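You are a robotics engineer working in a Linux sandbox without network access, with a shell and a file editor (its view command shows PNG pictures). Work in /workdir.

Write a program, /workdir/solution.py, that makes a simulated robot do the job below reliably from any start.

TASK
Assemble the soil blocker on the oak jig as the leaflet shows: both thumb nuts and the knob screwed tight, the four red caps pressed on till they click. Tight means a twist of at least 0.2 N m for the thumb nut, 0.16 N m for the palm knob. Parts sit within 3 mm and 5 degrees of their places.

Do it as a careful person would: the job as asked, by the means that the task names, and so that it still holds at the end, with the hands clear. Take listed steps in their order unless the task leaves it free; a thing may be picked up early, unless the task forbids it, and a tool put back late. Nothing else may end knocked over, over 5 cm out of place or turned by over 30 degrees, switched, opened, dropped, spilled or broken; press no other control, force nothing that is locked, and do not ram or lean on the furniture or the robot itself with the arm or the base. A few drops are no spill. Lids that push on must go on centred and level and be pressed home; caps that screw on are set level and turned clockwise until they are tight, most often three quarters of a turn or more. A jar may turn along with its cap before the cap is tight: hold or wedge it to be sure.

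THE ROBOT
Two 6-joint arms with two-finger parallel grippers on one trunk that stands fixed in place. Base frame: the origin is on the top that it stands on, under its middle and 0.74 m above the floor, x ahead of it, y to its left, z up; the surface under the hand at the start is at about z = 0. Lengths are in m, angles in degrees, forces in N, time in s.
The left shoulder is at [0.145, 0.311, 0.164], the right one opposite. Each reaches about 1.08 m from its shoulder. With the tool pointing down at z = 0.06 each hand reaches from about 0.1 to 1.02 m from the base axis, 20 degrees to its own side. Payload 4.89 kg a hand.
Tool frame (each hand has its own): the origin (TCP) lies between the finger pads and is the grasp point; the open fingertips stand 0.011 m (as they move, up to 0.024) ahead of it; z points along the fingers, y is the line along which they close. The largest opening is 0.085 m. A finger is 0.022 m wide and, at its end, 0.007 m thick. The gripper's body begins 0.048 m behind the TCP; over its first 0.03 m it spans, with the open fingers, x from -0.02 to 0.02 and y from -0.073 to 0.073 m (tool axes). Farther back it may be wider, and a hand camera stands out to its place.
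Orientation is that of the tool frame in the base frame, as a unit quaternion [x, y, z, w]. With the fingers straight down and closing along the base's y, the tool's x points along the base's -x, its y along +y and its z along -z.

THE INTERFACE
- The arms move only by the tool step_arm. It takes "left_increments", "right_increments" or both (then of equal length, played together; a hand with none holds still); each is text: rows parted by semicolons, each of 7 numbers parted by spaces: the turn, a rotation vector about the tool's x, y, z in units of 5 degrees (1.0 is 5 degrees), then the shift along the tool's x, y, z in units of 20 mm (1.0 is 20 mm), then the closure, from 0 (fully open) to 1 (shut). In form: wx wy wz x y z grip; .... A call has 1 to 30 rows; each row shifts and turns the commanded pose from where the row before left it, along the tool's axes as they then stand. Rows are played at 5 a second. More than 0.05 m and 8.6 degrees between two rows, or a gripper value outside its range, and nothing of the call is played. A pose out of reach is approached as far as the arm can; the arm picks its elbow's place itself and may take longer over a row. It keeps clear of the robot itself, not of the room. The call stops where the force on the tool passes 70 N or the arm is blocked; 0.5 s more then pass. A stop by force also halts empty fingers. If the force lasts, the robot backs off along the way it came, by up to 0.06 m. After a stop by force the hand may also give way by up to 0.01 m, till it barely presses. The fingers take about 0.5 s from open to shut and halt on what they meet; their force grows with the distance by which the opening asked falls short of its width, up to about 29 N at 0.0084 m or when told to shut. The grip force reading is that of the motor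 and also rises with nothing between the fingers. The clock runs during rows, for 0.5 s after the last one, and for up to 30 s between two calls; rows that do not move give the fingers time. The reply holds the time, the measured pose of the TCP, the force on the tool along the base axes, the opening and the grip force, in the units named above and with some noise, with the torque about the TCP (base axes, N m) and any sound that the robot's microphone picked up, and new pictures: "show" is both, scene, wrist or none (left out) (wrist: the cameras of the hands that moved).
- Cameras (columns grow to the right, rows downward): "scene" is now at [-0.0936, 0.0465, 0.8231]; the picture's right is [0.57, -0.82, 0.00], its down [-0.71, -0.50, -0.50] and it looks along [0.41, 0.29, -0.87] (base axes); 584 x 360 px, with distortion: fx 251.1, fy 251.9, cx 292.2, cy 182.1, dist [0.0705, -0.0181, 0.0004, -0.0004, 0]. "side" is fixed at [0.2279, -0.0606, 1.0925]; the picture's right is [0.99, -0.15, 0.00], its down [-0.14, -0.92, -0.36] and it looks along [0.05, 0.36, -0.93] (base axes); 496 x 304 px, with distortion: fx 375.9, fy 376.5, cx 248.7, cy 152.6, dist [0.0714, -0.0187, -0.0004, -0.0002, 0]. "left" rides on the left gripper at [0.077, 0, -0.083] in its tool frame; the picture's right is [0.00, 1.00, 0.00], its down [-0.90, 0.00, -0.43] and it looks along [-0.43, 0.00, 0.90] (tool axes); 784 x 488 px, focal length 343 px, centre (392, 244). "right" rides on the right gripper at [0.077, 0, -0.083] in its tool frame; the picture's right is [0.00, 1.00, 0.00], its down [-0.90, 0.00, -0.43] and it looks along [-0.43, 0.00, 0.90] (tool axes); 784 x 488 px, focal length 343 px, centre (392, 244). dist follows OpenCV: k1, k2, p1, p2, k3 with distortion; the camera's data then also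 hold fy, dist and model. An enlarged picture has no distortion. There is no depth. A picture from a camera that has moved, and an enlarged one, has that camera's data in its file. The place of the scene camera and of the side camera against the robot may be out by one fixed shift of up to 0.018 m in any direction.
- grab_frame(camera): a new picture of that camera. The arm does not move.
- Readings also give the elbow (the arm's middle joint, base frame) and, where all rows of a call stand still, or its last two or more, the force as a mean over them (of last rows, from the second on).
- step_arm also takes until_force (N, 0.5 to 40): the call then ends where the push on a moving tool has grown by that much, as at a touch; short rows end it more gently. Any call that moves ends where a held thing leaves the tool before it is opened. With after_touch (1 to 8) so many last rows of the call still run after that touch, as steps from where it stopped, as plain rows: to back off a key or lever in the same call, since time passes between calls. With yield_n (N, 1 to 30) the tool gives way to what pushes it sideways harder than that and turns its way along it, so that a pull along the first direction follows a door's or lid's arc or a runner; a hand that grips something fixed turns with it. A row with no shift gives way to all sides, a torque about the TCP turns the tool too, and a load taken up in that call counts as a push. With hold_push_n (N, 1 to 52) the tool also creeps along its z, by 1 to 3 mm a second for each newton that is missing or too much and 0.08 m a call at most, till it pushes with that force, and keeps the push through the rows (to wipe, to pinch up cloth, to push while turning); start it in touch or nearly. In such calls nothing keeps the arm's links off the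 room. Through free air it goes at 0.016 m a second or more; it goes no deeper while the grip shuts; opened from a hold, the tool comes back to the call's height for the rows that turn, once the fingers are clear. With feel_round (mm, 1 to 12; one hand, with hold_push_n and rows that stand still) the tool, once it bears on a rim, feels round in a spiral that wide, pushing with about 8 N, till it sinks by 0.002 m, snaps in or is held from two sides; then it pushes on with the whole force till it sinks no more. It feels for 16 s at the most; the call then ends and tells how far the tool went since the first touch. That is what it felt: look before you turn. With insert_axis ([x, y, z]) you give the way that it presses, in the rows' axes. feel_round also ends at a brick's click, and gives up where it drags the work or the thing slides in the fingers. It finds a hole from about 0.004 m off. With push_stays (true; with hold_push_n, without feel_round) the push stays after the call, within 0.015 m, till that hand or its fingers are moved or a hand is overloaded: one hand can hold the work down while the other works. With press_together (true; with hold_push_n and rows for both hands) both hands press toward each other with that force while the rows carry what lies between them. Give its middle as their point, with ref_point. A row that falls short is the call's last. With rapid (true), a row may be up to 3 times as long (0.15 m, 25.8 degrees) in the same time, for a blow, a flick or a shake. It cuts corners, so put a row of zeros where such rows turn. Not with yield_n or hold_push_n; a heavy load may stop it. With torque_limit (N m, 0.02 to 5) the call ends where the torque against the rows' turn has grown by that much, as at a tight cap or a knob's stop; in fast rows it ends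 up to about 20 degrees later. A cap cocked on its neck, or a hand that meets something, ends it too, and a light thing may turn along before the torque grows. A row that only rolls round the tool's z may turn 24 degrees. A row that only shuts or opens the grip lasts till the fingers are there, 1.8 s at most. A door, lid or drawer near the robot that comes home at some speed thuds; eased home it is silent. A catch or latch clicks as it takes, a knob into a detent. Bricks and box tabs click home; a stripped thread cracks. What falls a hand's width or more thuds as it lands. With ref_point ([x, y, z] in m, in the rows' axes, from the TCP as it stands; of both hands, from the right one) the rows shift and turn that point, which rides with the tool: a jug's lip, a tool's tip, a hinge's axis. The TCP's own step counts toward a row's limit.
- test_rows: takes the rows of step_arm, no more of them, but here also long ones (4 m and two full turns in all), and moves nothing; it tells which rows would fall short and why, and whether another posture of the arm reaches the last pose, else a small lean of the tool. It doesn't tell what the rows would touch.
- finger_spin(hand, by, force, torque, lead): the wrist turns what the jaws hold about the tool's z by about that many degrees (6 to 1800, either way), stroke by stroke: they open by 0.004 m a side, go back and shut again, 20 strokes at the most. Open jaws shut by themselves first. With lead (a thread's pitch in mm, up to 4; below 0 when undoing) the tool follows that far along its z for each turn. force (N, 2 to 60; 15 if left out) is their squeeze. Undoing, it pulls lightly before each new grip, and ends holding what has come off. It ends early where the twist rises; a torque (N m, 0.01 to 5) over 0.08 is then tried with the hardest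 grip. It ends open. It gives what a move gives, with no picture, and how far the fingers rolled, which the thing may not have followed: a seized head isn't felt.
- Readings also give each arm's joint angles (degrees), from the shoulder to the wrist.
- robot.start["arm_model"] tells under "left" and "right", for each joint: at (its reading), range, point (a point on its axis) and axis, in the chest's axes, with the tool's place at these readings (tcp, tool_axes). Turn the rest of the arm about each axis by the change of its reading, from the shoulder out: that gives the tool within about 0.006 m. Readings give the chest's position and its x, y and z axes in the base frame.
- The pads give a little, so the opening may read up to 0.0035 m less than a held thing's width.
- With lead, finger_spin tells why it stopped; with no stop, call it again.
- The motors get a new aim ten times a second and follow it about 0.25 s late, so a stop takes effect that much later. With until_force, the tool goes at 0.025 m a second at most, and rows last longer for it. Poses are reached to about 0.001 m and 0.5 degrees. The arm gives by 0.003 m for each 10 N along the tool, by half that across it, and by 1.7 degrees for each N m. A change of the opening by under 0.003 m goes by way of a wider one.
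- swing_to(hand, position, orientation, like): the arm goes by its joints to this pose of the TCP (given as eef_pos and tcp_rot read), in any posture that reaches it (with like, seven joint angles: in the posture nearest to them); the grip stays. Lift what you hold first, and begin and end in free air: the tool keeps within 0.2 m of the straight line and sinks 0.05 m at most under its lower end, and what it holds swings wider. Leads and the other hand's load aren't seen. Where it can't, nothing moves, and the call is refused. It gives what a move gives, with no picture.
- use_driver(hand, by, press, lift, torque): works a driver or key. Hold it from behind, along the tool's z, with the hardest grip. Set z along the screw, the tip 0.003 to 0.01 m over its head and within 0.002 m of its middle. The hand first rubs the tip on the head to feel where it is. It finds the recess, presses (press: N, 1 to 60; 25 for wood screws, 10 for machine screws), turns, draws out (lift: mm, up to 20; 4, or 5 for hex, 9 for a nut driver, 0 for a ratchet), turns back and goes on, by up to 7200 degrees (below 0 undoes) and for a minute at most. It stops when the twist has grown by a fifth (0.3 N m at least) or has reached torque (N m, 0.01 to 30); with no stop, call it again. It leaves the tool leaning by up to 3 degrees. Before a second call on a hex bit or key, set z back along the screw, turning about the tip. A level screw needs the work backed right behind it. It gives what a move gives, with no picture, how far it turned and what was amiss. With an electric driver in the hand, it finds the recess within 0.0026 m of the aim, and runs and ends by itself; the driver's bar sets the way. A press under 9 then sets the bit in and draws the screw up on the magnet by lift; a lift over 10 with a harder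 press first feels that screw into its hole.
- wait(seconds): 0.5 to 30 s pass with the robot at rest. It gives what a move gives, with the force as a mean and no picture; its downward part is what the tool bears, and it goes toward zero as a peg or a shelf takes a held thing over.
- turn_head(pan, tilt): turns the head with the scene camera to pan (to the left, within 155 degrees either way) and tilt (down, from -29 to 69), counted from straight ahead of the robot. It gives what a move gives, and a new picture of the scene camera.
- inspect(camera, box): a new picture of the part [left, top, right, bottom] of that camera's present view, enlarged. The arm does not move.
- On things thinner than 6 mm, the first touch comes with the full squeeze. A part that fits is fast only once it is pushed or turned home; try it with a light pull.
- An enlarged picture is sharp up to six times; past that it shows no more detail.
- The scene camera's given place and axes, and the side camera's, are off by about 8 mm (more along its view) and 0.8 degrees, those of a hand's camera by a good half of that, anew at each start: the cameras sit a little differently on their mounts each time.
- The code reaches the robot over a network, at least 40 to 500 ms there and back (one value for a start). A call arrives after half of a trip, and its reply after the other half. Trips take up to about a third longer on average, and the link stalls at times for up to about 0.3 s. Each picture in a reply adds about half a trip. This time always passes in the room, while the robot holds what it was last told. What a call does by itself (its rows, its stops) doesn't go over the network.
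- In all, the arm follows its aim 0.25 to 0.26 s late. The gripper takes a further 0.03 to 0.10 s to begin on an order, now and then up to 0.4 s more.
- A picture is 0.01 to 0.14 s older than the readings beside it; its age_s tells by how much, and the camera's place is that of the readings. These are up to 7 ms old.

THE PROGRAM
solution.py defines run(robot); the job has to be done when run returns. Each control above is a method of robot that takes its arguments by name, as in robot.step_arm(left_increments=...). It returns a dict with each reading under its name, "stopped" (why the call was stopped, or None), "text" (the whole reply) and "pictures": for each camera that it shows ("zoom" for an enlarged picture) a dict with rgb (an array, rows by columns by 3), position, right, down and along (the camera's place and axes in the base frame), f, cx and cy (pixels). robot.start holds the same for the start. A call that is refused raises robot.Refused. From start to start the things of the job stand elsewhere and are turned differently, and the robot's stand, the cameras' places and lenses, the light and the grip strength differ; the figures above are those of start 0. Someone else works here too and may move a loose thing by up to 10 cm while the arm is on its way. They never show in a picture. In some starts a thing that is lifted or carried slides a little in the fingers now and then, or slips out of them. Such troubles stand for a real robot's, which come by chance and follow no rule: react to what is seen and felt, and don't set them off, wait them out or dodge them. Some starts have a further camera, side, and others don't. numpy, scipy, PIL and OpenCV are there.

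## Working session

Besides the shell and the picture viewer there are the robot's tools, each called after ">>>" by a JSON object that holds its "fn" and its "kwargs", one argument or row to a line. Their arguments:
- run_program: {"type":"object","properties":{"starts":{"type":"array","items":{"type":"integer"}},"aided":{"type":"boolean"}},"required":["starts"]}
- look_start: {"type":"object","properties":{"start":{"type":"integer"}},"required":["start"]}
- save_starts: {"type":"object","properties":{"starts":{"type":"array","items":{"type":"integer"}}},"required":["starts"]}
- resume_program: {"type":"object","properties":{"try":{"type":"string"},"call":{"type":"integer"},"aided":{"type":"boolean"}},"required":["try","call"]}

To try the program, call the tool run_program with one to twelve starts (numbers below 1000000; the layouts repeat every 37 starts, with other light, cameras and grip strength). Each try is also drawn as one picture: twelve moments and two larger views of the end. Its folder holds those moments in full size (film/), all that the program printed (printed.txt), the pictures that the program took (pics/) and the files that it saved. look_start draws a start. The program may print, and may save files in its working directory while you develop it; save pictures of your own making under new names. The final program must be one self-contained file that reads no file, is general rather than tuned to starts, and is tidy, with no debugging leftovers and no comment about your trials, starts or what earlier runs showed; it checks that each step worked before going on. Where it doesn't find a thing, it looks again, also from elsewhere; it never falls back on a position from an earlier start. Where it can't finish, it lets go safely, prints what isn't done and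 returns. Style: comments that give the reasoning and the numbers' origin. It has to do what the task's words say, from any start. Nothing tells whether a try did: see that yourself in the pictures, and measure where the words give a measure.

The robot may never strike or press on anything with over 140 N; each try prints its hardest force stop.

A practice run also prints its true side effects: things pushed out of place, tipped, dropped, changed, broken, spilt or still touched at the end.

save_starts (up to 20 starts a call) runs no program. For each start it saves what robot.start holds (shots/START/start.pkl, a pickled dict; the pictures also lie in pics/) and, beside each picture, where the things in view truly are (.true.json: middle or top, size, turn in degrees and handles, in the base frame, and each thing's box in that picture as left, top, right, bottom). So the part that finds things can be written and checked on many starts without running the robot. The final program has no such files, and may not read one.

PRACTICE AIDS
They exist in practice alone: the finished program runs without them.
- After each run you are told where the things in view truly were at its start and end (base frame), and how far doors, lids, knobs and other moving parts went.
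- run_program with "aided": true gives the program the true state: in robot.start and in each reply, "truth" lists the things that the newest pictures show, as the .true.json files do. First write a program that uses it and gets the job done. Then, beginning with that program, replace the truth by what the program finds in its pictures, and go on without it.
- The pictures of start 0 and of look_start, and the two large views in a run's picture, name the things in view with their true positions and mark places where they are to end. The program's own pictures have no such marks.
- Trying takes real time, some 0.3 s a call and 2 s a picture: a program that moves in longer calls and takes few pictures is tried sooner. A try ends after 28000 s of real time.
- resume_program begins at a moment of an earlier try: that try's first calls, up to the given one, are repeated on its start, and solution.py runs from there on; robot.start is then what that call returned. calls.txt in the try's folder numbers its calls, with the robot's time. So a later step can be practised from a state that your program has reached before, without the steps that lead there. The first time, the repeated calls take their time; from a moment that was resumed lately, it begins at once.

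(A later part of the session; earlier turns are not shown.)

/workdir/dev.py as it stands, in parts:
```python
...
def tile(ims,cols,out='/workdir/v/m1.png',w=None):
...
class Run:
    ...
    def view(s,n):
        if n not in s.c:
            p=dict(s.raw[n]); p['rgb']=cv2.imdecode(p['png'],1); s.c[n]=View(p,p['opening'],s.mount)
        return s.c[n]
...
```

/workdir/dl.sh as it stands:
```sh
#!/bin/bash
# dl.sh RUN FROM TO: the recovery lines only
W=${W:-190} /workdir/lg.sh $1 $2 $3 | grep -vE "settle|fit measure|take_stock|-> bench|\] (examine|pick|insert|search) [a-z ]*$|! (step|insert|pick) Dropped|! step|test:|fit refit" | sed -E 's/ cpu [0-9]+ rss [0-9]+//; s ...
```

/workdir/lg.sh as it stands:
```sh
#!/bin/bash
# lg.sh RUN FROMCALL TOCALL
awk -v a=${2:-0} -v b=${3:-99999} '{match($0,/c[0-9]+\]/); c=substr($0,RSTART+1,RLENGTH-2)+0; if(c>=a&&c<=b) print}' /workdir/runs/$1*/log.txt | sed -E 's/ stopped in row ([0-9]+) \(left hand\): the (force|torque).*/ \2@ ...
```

View /workdir/v/m1.png

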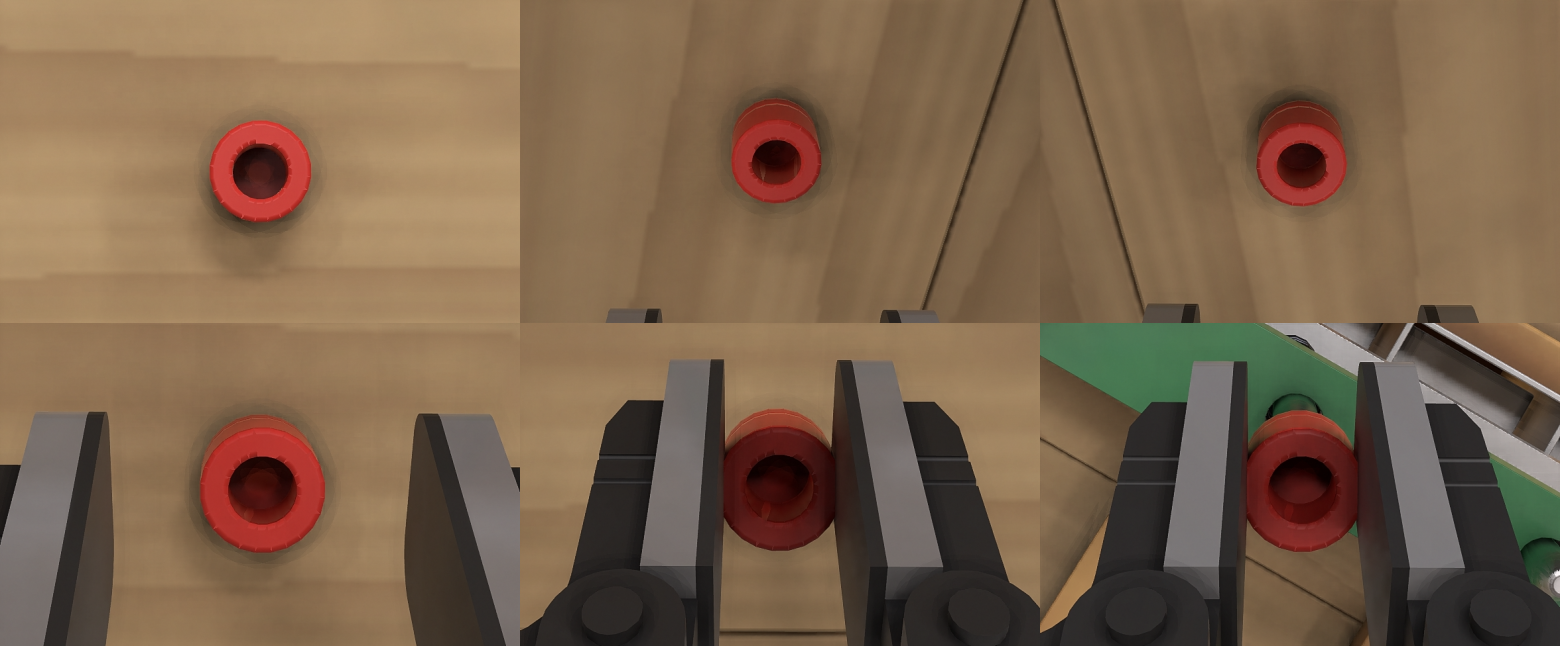

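```bash
cd /workdir && echo == 0; W=185 ./dl.sh 038_start0 0 9999 | awk '/step thumb nut 0/{f=1} f' | head -36; echo == 15;  W=185 ./dl.sh 038_start15 0 9999 | awk '/step ejector 0/{f=1} f' | grep -v "held True" | head -60
```

```text
== 0
[c289] step thumb nut 0
[c292] grip [ 0. 0. 45.] (0, 45, 0, 0.005) open 0.040
[c295] fit close_in thumb nut v63 q0.99 [148.3 160.9 7.7] y-0.3 t0.0 d[-0. 0.2 0. ] true [159. 224. 15.] foot 8 y81.0 t0
[c304] HARNESS DROP ('thumb nut', 0) lift 1 5 from [148.2 161.1 34.2]
[c306] step thumb nut 0
[c330] -> True v71 q0.91 mid [148.7 161.2 16.4] t0.0 true [159. 225. 15.] foot 8 y81.0 t0
[c330] -> ['[148.7 161.2 9.4] y-2.3 t0.0', '[158.3 223.7 8.1] y0.1 t0.0']
[c363] grip [ 15. -0. -45.] (0, -45, 0, 0.005) open 0.040
[c366] fit close_in thumb nut v72 q0.72 [146.1 160.6 9.4] y-1.1 t0.2 d[-2.6 -0.6 -0. ] true [159. 225. 15.] foot 8 y81.0 t0
[c399] grip [ 15. -0.1 -45.2] (0, -45, 0, 0.005) open 0.040
[c402] fit close_in thumb nut v73 q0.74 [147.3 160.9 9.3] y0.2 t0.3 d[ 1.2 0.2 -0. ] true [159. 225. 15.] foot 8 y81.0 t0
[c409] held True slid [-0.8 0. -0. ] turn [0. 0. 0.3]
[c409] -> True tool [ 16.3 -0.1 -45.3] kind (0, -45, 0, 0.005) w 0.0239
[c414] held True slid [-1.3 0. -0. ] turn [0.1 0.1 0.2]
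[c419] step: [271.8 590. 151.7] [-0.2, -0.1, 0.7] 0.0239 force@4
[c421] held True slid [-1.1 0.1 -0.1] turn [0.1 0.1 0. ]
[c428] step: [272.3 590.6 151.9] [0.7, -0.3, 0.8] 0.0239 force@4
[c430] held True slid [-1.4 0.1 -0. ] turn [ 0.1 0. -0. ]
[c431] step: [287.1 583.5 162.8] [4.3, -0.5, 2.8] 0.0239 stops so far: 1, the hardest at 73 N force@14
[c431] ! insert Setback('the hand did not get to its goal (stopped in row 14 (left hand): the force on the tool passed its limit at 73 N (the readings are from after the stop); the
[c431] set_down thumb nut
[c433] step: [493.6 523.8 74.2] [0.5, 0.5, 0.1] 0.0239 stops so far: 1, the hardest at 73 N
[c434] step: [493.3 522.5 27.1] [-0.3, 0.3, -0.1] 0.0239 stops so far: 1, the hardest at 73 N force@18
[c435] step: [492.4 522.1 27.3] [-0.3, -0.6, -0.3] 0.0332 stops so far: 1, the hardest at 73 N
[c436] step: [492.8 522.2 56.8] [-0.1, 0.9, -0.3] 0.0332 stops so far: 1, the hardest at 73 N
[c438] step: [536.3 529.7 74.1] [-1.2, -0.5, 0.4] 0.0332 stops so far: 1, the hardest at 73 N
[c441] step: [497.1 518.5 79.7] [-0.3, 0.7, -0.1] 0.0332 stops so far: 1, the hardest at 73 N
[c444] step: [497. 541.6 80.1] [-0.4, -0.2, -0.8] 0.0332 stops so far: 1, the hardest at 73 N
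[c445] -> True v80 q0.86 mid [495.3 534.7 7.6] t0.0 true [159. 225. 15.] foot 8 y81.0 t0
[c445] step thumb nut 0
[c447] step: [308.9 469.2 272.7] [0.8, -0.1, 0.7] 0.0332 stops so far: 1, the hardest at 73 N
[c452] grip [-30. 0. 45.] (0, 45, 0, 0.005) open 0.040
[c453] step: [308.9 469.2 272.6] [-0.5, -0.6, 0.1] 0.04 stops so far: 1, the hardest at 73 N
[c454] step: [503.8 528.7 61.5] [-0.6, -0.2, -0.6] 0.04 stops so far: 1, the hardest at 73 N
[c455] fit close_in thumb nut v82 q1.00 [495.6 534.7 0.6] y79.4 t0.0 d[0.3 0. 0. ] true [159. 225. 15.] foot 8 y81.0 t0
[c456] step: [504.3 528.8 45.4] [-0.1, -0.1, -0.2] 0.04 stops so far: 1, the hardest at 73 N
== 15
[c45] step ejector 0
[c48] grip [-6.1 0. 30. ] (0, 30, 0, 0.014) open 0.036
[c51] fit close_in ejector v14 q0.94 [486.1 316.9 6.4] y83.9 t0.1 d[-0.2 0.3 0. ] true [486. 317. 77.] foot 6 y-96.0 t0
[c56] -> True tool [-6.1 0. 29.9] kind (0, 30, 0, 0.014) w 0.0081
[c60] HARNESS DROP ('ejector', 0) travel 19 21 from [262. 547. 181.]
[c62] step ejector 0
[c92] -> False v25 q0.17 lump 1226 [214.3 265.4 33.6] mid [220. 257.2 22.8] t103.6 true [478. 237. 77.] foot 6 y-96.0 t0
[c103] -> False v27 q0.23 lump 444 [106.2 335.2 86.4] mid [118.5 373.2 118.2] t138.9 true [194. 548. 54.] foot -15 y-89.0 t138
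[c112] -> False v30 q0.30 lump 3008 [216.6 555.1 80.4] mid [233.3 455.3 22.3] t104.6 true [194. 548. 54.] foot -15 y-89.0 t138
[c148] -> False v42 q0.26 lump 3779 [221.9 551.4 88.3] mid [242.3 504.6 113.6] t112.7 true [194. 548. 54.] foot -15 y-89.0 t138
[c160] -> True v46 q0.86 mid [556.9 228.2 76.5] t0.1 true [557. 229. 77.] foot 6 y-96.0 t0
[c160] -> ['[557. 228.3 5.9] y83.8 t0.1', '[565.8 308. 6.3] y83.9 t0.0', '[477.6 237. 6.2] y83.9 t0.0', '[557.2 228.4 5.9] y84.0 t0.0']
[c167] grip [83.8 -0. 30. ] (0, 30, 0, 0.014) open 0.036
[c171] fit close_in ejector v47 q0.99 [556.7 228. 5.9] y83.8 t0.1 d[-0.2 -0.1 0. ] true [557. 229. 77.] foot 6 y-96.0 t0
[c176] -> True tool [83.8 0. 30.1] kind (0, 30, 0, 0.014) w 0.0081
[c183] step: [265.8 547.7 221.6] [-0.4, 0.2, 0.3] 0.0081 force@3
[c188] step: [266.6 547.1 221.3] [0.3, -1.0, 1.6] 0.0081 force@3
[c192] step: [266.5 547.5 221.4] [0.5, -0.9, -0.5] 0.0081 force@3
[c196] step: [265.7 547.4 221.5] [1.9, 1.1, 0.6] 0.0081 force@4
[c200] step: [266. 548.5 221.6] [0.4, -0.4, -0.3] 0.0081 force@3
[c204] step: [266.2 546.1 221.4] [0.9, 0.1, 0.4] 0.0081 force@3
[c210] step: [267. 549.2 221.7] [-0.7, -0.3, 0.6] 0.0081 force@3
[c215] step: [264.4 545.8 222.3] [1.1, -0.2, 0.4] 0.0081 force@3
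[c219] step: [267.4 545.9 221.5] [0.2, -0.1, 0.4] 0.0081 force@3
[c225] step: [264.2 548.8 222.1] [0.7, -0.4, 0.7] 0.0081 force@3
[c226] ! insert Setback('it does not go onto its seat')
[c226] set_down ejector
[c229] step: [501.4 527.2 134.4] [0.0, 0.1, 1.2] 0.0081 force@19
[c246] -> True v63 q0.82 mid [500.7 525.9 70.9] t0.0 true [501. 526. 71.] foot 0 y-180.0 t0
[c246] step ejector 0
[c251] grip [ 0.2 -0. 30.1] (0, 30, 0, 0.014) open 0.036
[c254] fit close_in ejector v65 q1.00 [500.6 526.1 0.3] y0.1 t0.0 d[0.1 0.2 0. ] true [501. 526. 71.] foot 0 y-180.0 t0
[c259] -> True tool [ 0.1 0. 30.2] kind (0, 30, 0, 0.014) w 0.0083
[c267] step: [265.2 547.6 222.4] [1.7, -0.2, 0.2] 0.0083 force@3
[c274] step: [266. 548.2 223.1] [0.3, -0.3, -0.3] 0.0083 force@3
[c278] step: [267.5 547.9 222. ] [1.3, 1.0, 0.4] 0.0083 force@3
[c282] step: [264.9 547.8 223.5] [1.7, 0.3, -0.7] 0.0083 force@3
[c289] step: [267. 548.8 223.1] [0.2, 0.5, 0.3] 0.0083 force@3
[c293] step: [266.7 547.1 221.7] [-0.9, -0.3, 0.2] 0.0083 force@3
[c297] step: [266.9 549. 221.7] [0.7, -0.5, 0.7] 0.0083 force@3
[c301] step: [264.6 546.5 222.1] [0.2, 1.2, 0.6] 0.0083 force@3
[c306] step: [267.9 546.6 221.7] [-0.2, 0.6, -0.4] 0.0083 force@3
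[c311] step: [264.9 549.5 222.3] [0.1, 0.0, -0.2] 0.0083 force@3
[c312] ! insert Setback('it does not go onto its seat')
[c312] set_down ejector
[c315] step: [503.7 526.7 135.5] [0.5, -0.5, 1.4] 0.0083 force@18
[c332] -> False v81 q0.06 mid [497.6 525.6 68.5] t1.4 true [410. 528. 31.] foot -1 y179.0 t83
[c332] step ejector 0
[c362] -> True v91 q0.64 lump 886 [462. 527.3 32. ] mid [411.2 527.8 30.1] t83.7 true [410. 528. 31.] foot -1 y179.0 t83
[c362] -> ['[481.4 526.6 22.3] y-0.2 t83.7', '[565.8 308. 6.3] y83.9 t0.0', '[477.6 237. 6.2] y83.9 t0.0', '[557.2 228.4 5.9] y84.0 t0.0']
[c369] grip [-1. -0.1 6.3] (3, 90, 0, 0.014) open 0.036
[c372] fit close_in ejector v92 q0.74 [480. 526.7 22.3] y-0.5 t83.7 d[-1.4 -0. 0. ] true [410. 528. 31.] foot -1 y179.0 t83
[c377] -> True tool [-0.8 -0. 6.3] kind (3, 90, 0, 0.014) w 0.0077
[c382] step: [274.1 548.1 175.3] [-0.2, -0.1, -1.3] 0.0077 force@3
[c386] step: [274.4 548. 174.3] [0.2, 0.0, 0.2] 0.0077 force@2
[c392] step: [274.9 547.6 174.3] [0.4, -0.7, 0.4] 0.0077 force@3
[c397] step: [273.2 547.6 174.7] [1.4, 0.0, 0.3] 0.0077 force@3
[c405] step: [273.1 548.9 174.3] [0.0, -0.2, -1.7] 0.0077 force@3
[c411] step: [273.6 546.9 173.9] [-0.7, -0.2, -1.5] 0.0077 force@3
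[c417] step: [274.8 548.8 173.8] [0.7, 0.0, 0.1] 0.0077 force@3
```

```bash
cd /workdir && python -c "
from dev import *
R=Run('038_start15'); ims=[R.view(n).rgb for n in (17,18,19,20,28,29,30)]; R=Run('038_start0'); ims+=[R.view(n).rgb for n in (72,75)];  tile(ims,3,w=600)"; sed -n 414,432p runs/038_start0/calls.txt | tr '\n' ';'; W=200 ./lg.sh 038_start0 409 431
```

```text
414 713.7 s inspect;415 715.7 s step_arm;416 716.9 s step_arm;417 718.0 s step_arm;418 719.2 s step_arm;419 720.7 s step_arm;420 722.0 s step_arm;421 722.2 s inspect;422 723.7 s step_arm;423 724.9 s step_arm;424 726.1 s step_arm;425 727.2 s step_arm;426 728.4 s step_arm;427 729.6 s step_arm;428 731.1 s step_arm;429 732.4 s step_arm;430 732.6 s inspect;431 737.0 s step_arm;432 737.8 s test_rows;[ 702 c409] fit refit thumb nut v74 q0.66 [146.8 161.5 39.9] y16.6 t0.4 d[-0.7 -0.2 -0. ] true [159. 225. 15.] foot 8 y81.0 t0
[ 702 c409] held True slid [-0.8 0. -0. ] turn [0. 0. 0.3]
[ 702 c409] -> True tool [ 16.3 -0.1 -45.3] kind (0, -45, 0, 0.005) w 0.0239
[ 702 c409] insert thumb nut
[ 702 c410] test: left hand would fall short: row 1, 2, 3, 4 (row 1: the arm would meet the robot's body; short by 0.209 m and 82.0 degrees; another posture of the arm 
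[ 713 c414] fit refit thumb nut v75 q0.75 [264.5 589.4 147.1] y179.9 t0.0 d[ 1.3 -0. -0. ] true [159. 225. 15.] foot 8 y81.0 t0
[ 713 c414] held True slid [-1.3 0. -0. ] turn [0.1 0.1 0.2]
[ 721 c419] step: [271.8 590. 151.7] [-0.2, -0.1, 0.7] 0.0239 force@4
[ 722 c421] fit refit thumb nut v76 q0.79 [262.2 588.5 134.6] y179.8 t0.0 d[ 1.1 -0.1 -0.1] true [159. 225. 15.] foot 8 y81.0 t0
[ 722 c421] held True slid [-1.1 0.1 -0.1] turn [0.1 0.1 0. ]
[ 731 c428] step: [272.3 590.6 151.9] [0.7, -0.3, 0.8] 0.0239 force@4
[ 732 c430] fit refit thumb nut v77 q0.77 [262.7 590.1 134.3] y179.8 t0.0 d[ 1.4 -0.1 -0. ] true [159. 225. 15.] foot 8 y81.0 t0
[ 732 c430] held True slid [-1.4 0.1 -0. ] turn [ 0.1 0. -0. ]
[ 737 c431] step: [287.1 583.5 162.8] [4.3, -0.5, 2.8] 0.0239 stops so far: 1, the hardest at 73 N force@14
[ 737 c431] ! insert Setback('the hand did not get to its goal (stopped in row 14 (left hand): the force on the tool passed its limit at 73 N (the readings are from after the stop); the commanded pose
[ 737 c431] ! step Setback('the hand did not get to its goal (stopped in row 14 (left hand): the force on the tool passed its limit at 73 N (the readings are from after the stop); the commanded pose i
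[ 737 c431] set_down thumb nut
```

View /workdir/v/m1.png

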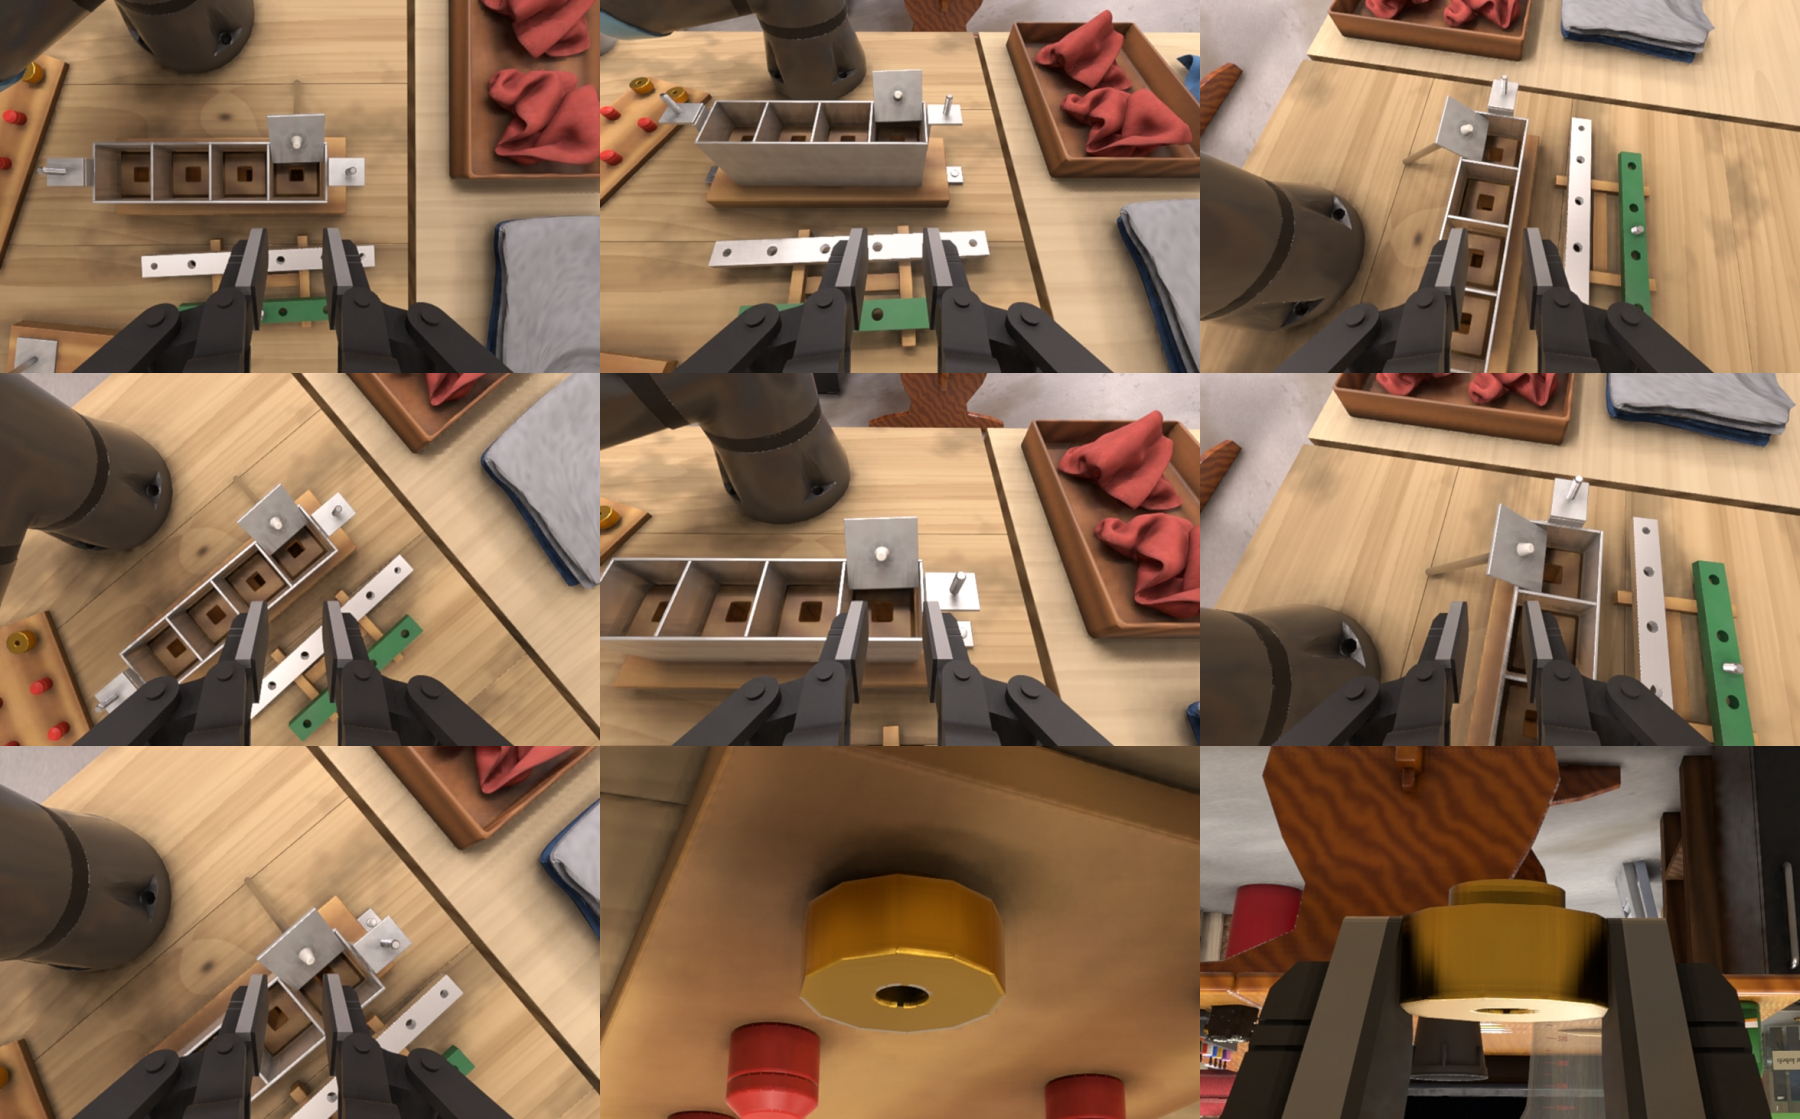

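```bash
cd /workdir && echo == 3; W=185 ./dl.sh 038_start3 0 9999 | awk '/step guide bar 0/{f=1} f' | grep -v "held True" | head -14; echo == 17;  W=185 ./dl.sh 038_start17 0 9999 | awk '/step ejector 3/{f=1} f' | grep -v "held True" | head -30; echo == 0;  W=185 ./dl.sh 038_start0 1151 9999 | grep -v "stops so far" | head -30; W=150 ./lg.sh 038_start0 330 336
```

```text
== 3
[c229] step guide bar 0
[c233] grip [91.5 0. -0. ] (0, 0, 0, 0.0045) open 0.034
[c236] fit close_in guide bar v58 q1.00 [365. 477.9 15.9] y91.5 t0.1 d[-0.1 -0.2 0. ] true [365. 478. 19.] foot 14 y-88.0 t0
[c241] -> True tool [91.5 -0. 0.1] kind (0, 0, 0, 0.0045) w 0.0241
[c243] step: [263. 419.5 252.6] [-0.1, -0.4, 0.9] 0.0282 heard: thud
[c245] HARNESS DROP ('guide bar', 0) travel 10 13 from [263.8 470.3 232.8]
[c247] step guide bar 0
[c277] -> True v69 q0.69 mid [435.2 474.5 20.1] t0.1 true [375. 473. 15.] foot 0 y-75.0 t5
[c277] -> ['[435.2 474.5 15.1] y89.2 t0.1']
[c280] grip [-90.8 -0.1 0. ] (0, 0, 0, 0.0045) open 0.034
[c283] fit close_in guide bar v70 q0.69 [435. 474.4 15.1] y89.1 t0.1 d[-0.2 -0.1 -0. ] true [375. 473. 15.] foot 0 y-75.0 t5
[c288] -> True tool [-90.9 -0.1 0. ] kind (0, 0, 0, 0.0045) w 0.024
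[c366] step: [260.7 421.5 228.2] [-0.3, 1.4, 0.0] 0.024 force@2
[c367] ! insert Setback('it does not go onto its seat')
== 17
[c115] step ejector 3
[c118] grip [-4.2 0. 15. ] (0, 15, 0, 0.014) open 0.036
[c121] fit close_in ejector v29 q0.95 [564.8 232.7 7.1] y85.7 t0.1 d[ 0.3 -0. 0. ] true [565. 232. 77.] foot 6 y-94.0 t0
[c128] -> True tool [-4.3 0.1 15. ] kind (0, 15, 0, 0.014) w 0.0078
[c132] HARNESS DROP ('ejector', 3) travel 9 26 from [376.8 292.4 168.9]
[c134] step ejector 3
[c164] -> True v40 q0.47 lump 804 [408.4 350.4 37.5] mid [406.7 373.4 25.2] t88.8 true [406. 375. 26.] foot 0 y-85.0 t88
[c164] -> ['[410.1 302.8 23.7] y2.9 t88.8']
[c168] grip [-87.1 -4.2 -43.8] (5, 45, 0, 0.014) open 0.036
[c171] fit close_in ejector v41 q0.34 [411.1 300.4 23.9] y2.8 t89.0 d[ 1. -2.4 0. ] true [406. 375. 26.] foot 0 y-85.0 t88
[c175] grip [-87.2 -4.1 -44. ] (5, 45, 0, 0.014) open 0.036
[c178] fit close_in ejector v42 q0.38 [411.3 300.7 24. ] y2.8 t89.1 d[0.1 0.3 0. ] true [406. 375. 26.] foot 0 y-85.0 t88
[c184] -> True tool [-87.2 -4. -44.1] kind (5, 45, 0, 0.014) w 0.0083
[c193] step: [273.9 394.2 154. ] [-0.3, 0.4, -0.5] 0.0083 force@5
[c199] step: [273.1 394.2 126.7] [-0.1, 0.3, -0.1] 0.0083 force@13
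[c199] -> tool [ 0.5 -0.4 43.5] off [ 0.5 0.4 -5.7] click False
[c204] step guide bar 0
[c207] grip [90.9 6. -0. ] (0, 0, 0, 0.0045) open 0.034
[c210] fit close_in guide bar v48 q0.91 [350.1 528.3 16.4] y90.9 t0.2 d[0.4 0.2 0. ] true [349. 528. 19.] foot 14 y-89.0 t0
[c216] ! pick Setback('the fingers did not get round it')
[c216] step guide bar 0
[c244] -> True v57 q0.82 mid [320.4 529.3 19.1] t1.9 true [320. 529. 19.] foot 12 y-90.0 t7
[c244] -> ['[320.6 529.3 14.2] y90.0 t1.9']
[c250] step guide bar 0
[c278] -> True v66 q0.80 mid [320.2 529.1 19.5] t0.9 true [320. 529. 19.] foot 12 y-90.0 t7
[c278] -> ['[320.3 529.2 14.5] y90.0 t0.9']
[c284] step guide bar 0
[c312] -> True v75 q0.77 mid [320.2 529.4 18.6] t1.2 true [320. 529. 19.] foot 12 y-90.0 t7
[c312] -> ['[320.3 529.5 13.6] y90.0 t1.2']
[c318] HARNESS GIVES UP guide bar 0
== 0
[c1151] -> False v226 q0.00 lump 574 [ 67. 482.3 39.3] 
[c1151] ! search Stuck('a cap is nowhere to be seen')
[c1151] STUCK a cap is nowhere to be seen
[c1151] HARNESS GIVES UP cap 3
[c1151] step knob 0
[c1156] grip [ 0. 0. 25.] (0, 25, 0, 0.009) open 0.060
[c1160] fit close_in knob v228 q0.82 [147.2 53.1 -0.1] y-3.3 t0.1 d[ 0.1 0.5 -0. ] 
[c1170] step knob 0
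[c1195] -> True v236 q0.72 lump 1787 [168.6 32.4 22.5] mid [167.4 35.5 19.1] t71.0 
[c1195] -> ['[156.6 54.4 11.6] y29.5 t71.0']
[c1201] grip [114.8 14.2 -45.4] (0, 25, 0, 0.009) open 0.060
[c1204] fit close_in knob v237 q1.00 [154.6 53.4 11.6] y32.6 t71.3 d[-0.9 -0.4 -0.1] 
[c1211] grip [118. 14.2 -45.7] (0, 25, 0, 0.009) open 0.060
[c1214] fit close_in knob v238 q1.00 [154.6 53.7 11.6] y32.8 t71.5 d[ 0. 0.3 -0.1] 
[c1220] held True slid [-0.5 0.6 -0. ] turn [-0. -0. -2.3]
[c1220] -> True tool [118.3 14.2 -45.9] kind (0, 25, 0, 0.009) w 0.0406
[c1224] HARNESS DROP ('knob', 0) travel 24 39 from [348.2 351.8 73.6]
[c1226] step knob 0
[c1250] -> True v247 q0.71 lump 1808 [382.5 317.8 20.9] mid [380.1 316.1 19. ] t71.0 
[c1250] -> ['[359.3 309.9 11.5] y106.5 t71.0']
[c1253] grip [16.6 0. 56. ] (0, -15, 0, 0.009) open 0.060
[c1256] fit close_in knob v248 q0.78 [359.1 310.3 11.4] y106.3 t70.7 d[-0.2 0.3 -0. ] 
[c1261] held True slid [-0.8 0.2 -0. ] turn [ 0.1 -0. 2. ]
[c1261] -> True tool [16.4 0. 55.7] kind (0, -15, 0, 0.009) w 0.0414
[c1264] held True slid [-0.7 0.1 0. ] turn [ 0. -0. 0.9]
[c1269] -> tool [ 69. -0. -15.] off [-0.5 -0.4 1.1] click False
[c1276] end cpu 609.933525544
[ 644 c330] -> True v71 q0.91 mid [148.7 161.2 16.4] t0.0 true [159. 225. 15.] foot 8 y81.0 t0
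[ 644 c330] -> ['[148.7 161.2 9.4] y-2.3 t0.0', '[158.3 223.7 8.1] y0.1 t0.0']
[ 644 c331] test: left hand would fall short: row 1, 2 (row 1: the arm would meet the robot's body; short by 0.381 m and 77.0 degrees; another posture
[ 644 c332] test: left hand would fall short: row 1, 2 (row 1: the arm would meet the robot's body; short by 0.384 m and 80.0 degrees; another posture
[ 644 c333] test: left hand would fall short: row 1, 2 (row 1: the arm would meet the robot's body; short by 0.379 m and 86.0 degrees; another posture
[ 644 c334] test: left hand would fall short: row 1, 2 (row 1: the arm would meet the robot's body; short by 0.388 m and 75.0 degrees; another posture
[ 644 c335] test: left hand would fall short: row 1, 2 (row 1: the arm would meet the robot's body; short by 0.384 m and 83.0 degrees; another posture
[ 644 c336] test: left hand would fall short: row 1, 2 (row 1: the arm would meet the robot's body; short by 0.38 m and 88.0 degrees; another posture 
```

```bash
cd /workdir; ls; wc -l src/*.py; cat mk.sh
```

```text
ba0.py
dev.py
dl.sh
e1.py
e10.py
e11.py
e12.py
e13.py
e14.py
e2.py
e20.py
e21.py
e22.py
e23.py
e24.py
e25.py
e3.py
e30.py
e31.py
e32.py
e33.py
e34.py
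e35.py
e4.py
e5.py
e6.py
e7.py
e7b.py
e8.py
e9.py
ed.py
exp_common.py
fit1.py
h1.py
harness.py
lg.sh
lib0.py
lib1.py
mk.sh
mon.sh
montage.py
pics
res.py
resume_state.py
runs
shots
showD.py
solution.py
src
src_036plus
src_037
start0
t1.py
t10.py
t11.py
t12.py
t13.py
t14.py
t15.py
t2.py
t20.py
t21.py
t22.py
t23.py
t3.py
t30.py
t31.py
t32.py
t33.py
t34.py
t35.py
t36.py
t37.py
t38.py
t4.py
t40.py
t41.py
t42.py
t43.py
t5.py
t6.py
t7.py
t8.py
t9.py
trace.py
v
x1.py
   13 src/0_head.py
   95 src/a_geometry.py
  217 src/b_shapes.py
  134 src/c_camera.py
   85 src/d_fit.py
  232 src/e_scan.py
  148 src/f_hand.py
  109 src/g_parts.py
  202 src/h_plan.py
  628 src/i_job.py
 1863 total
#!/bin/bash
cat /workdir/src/*.py "$@" > /workdir/solution.py
```

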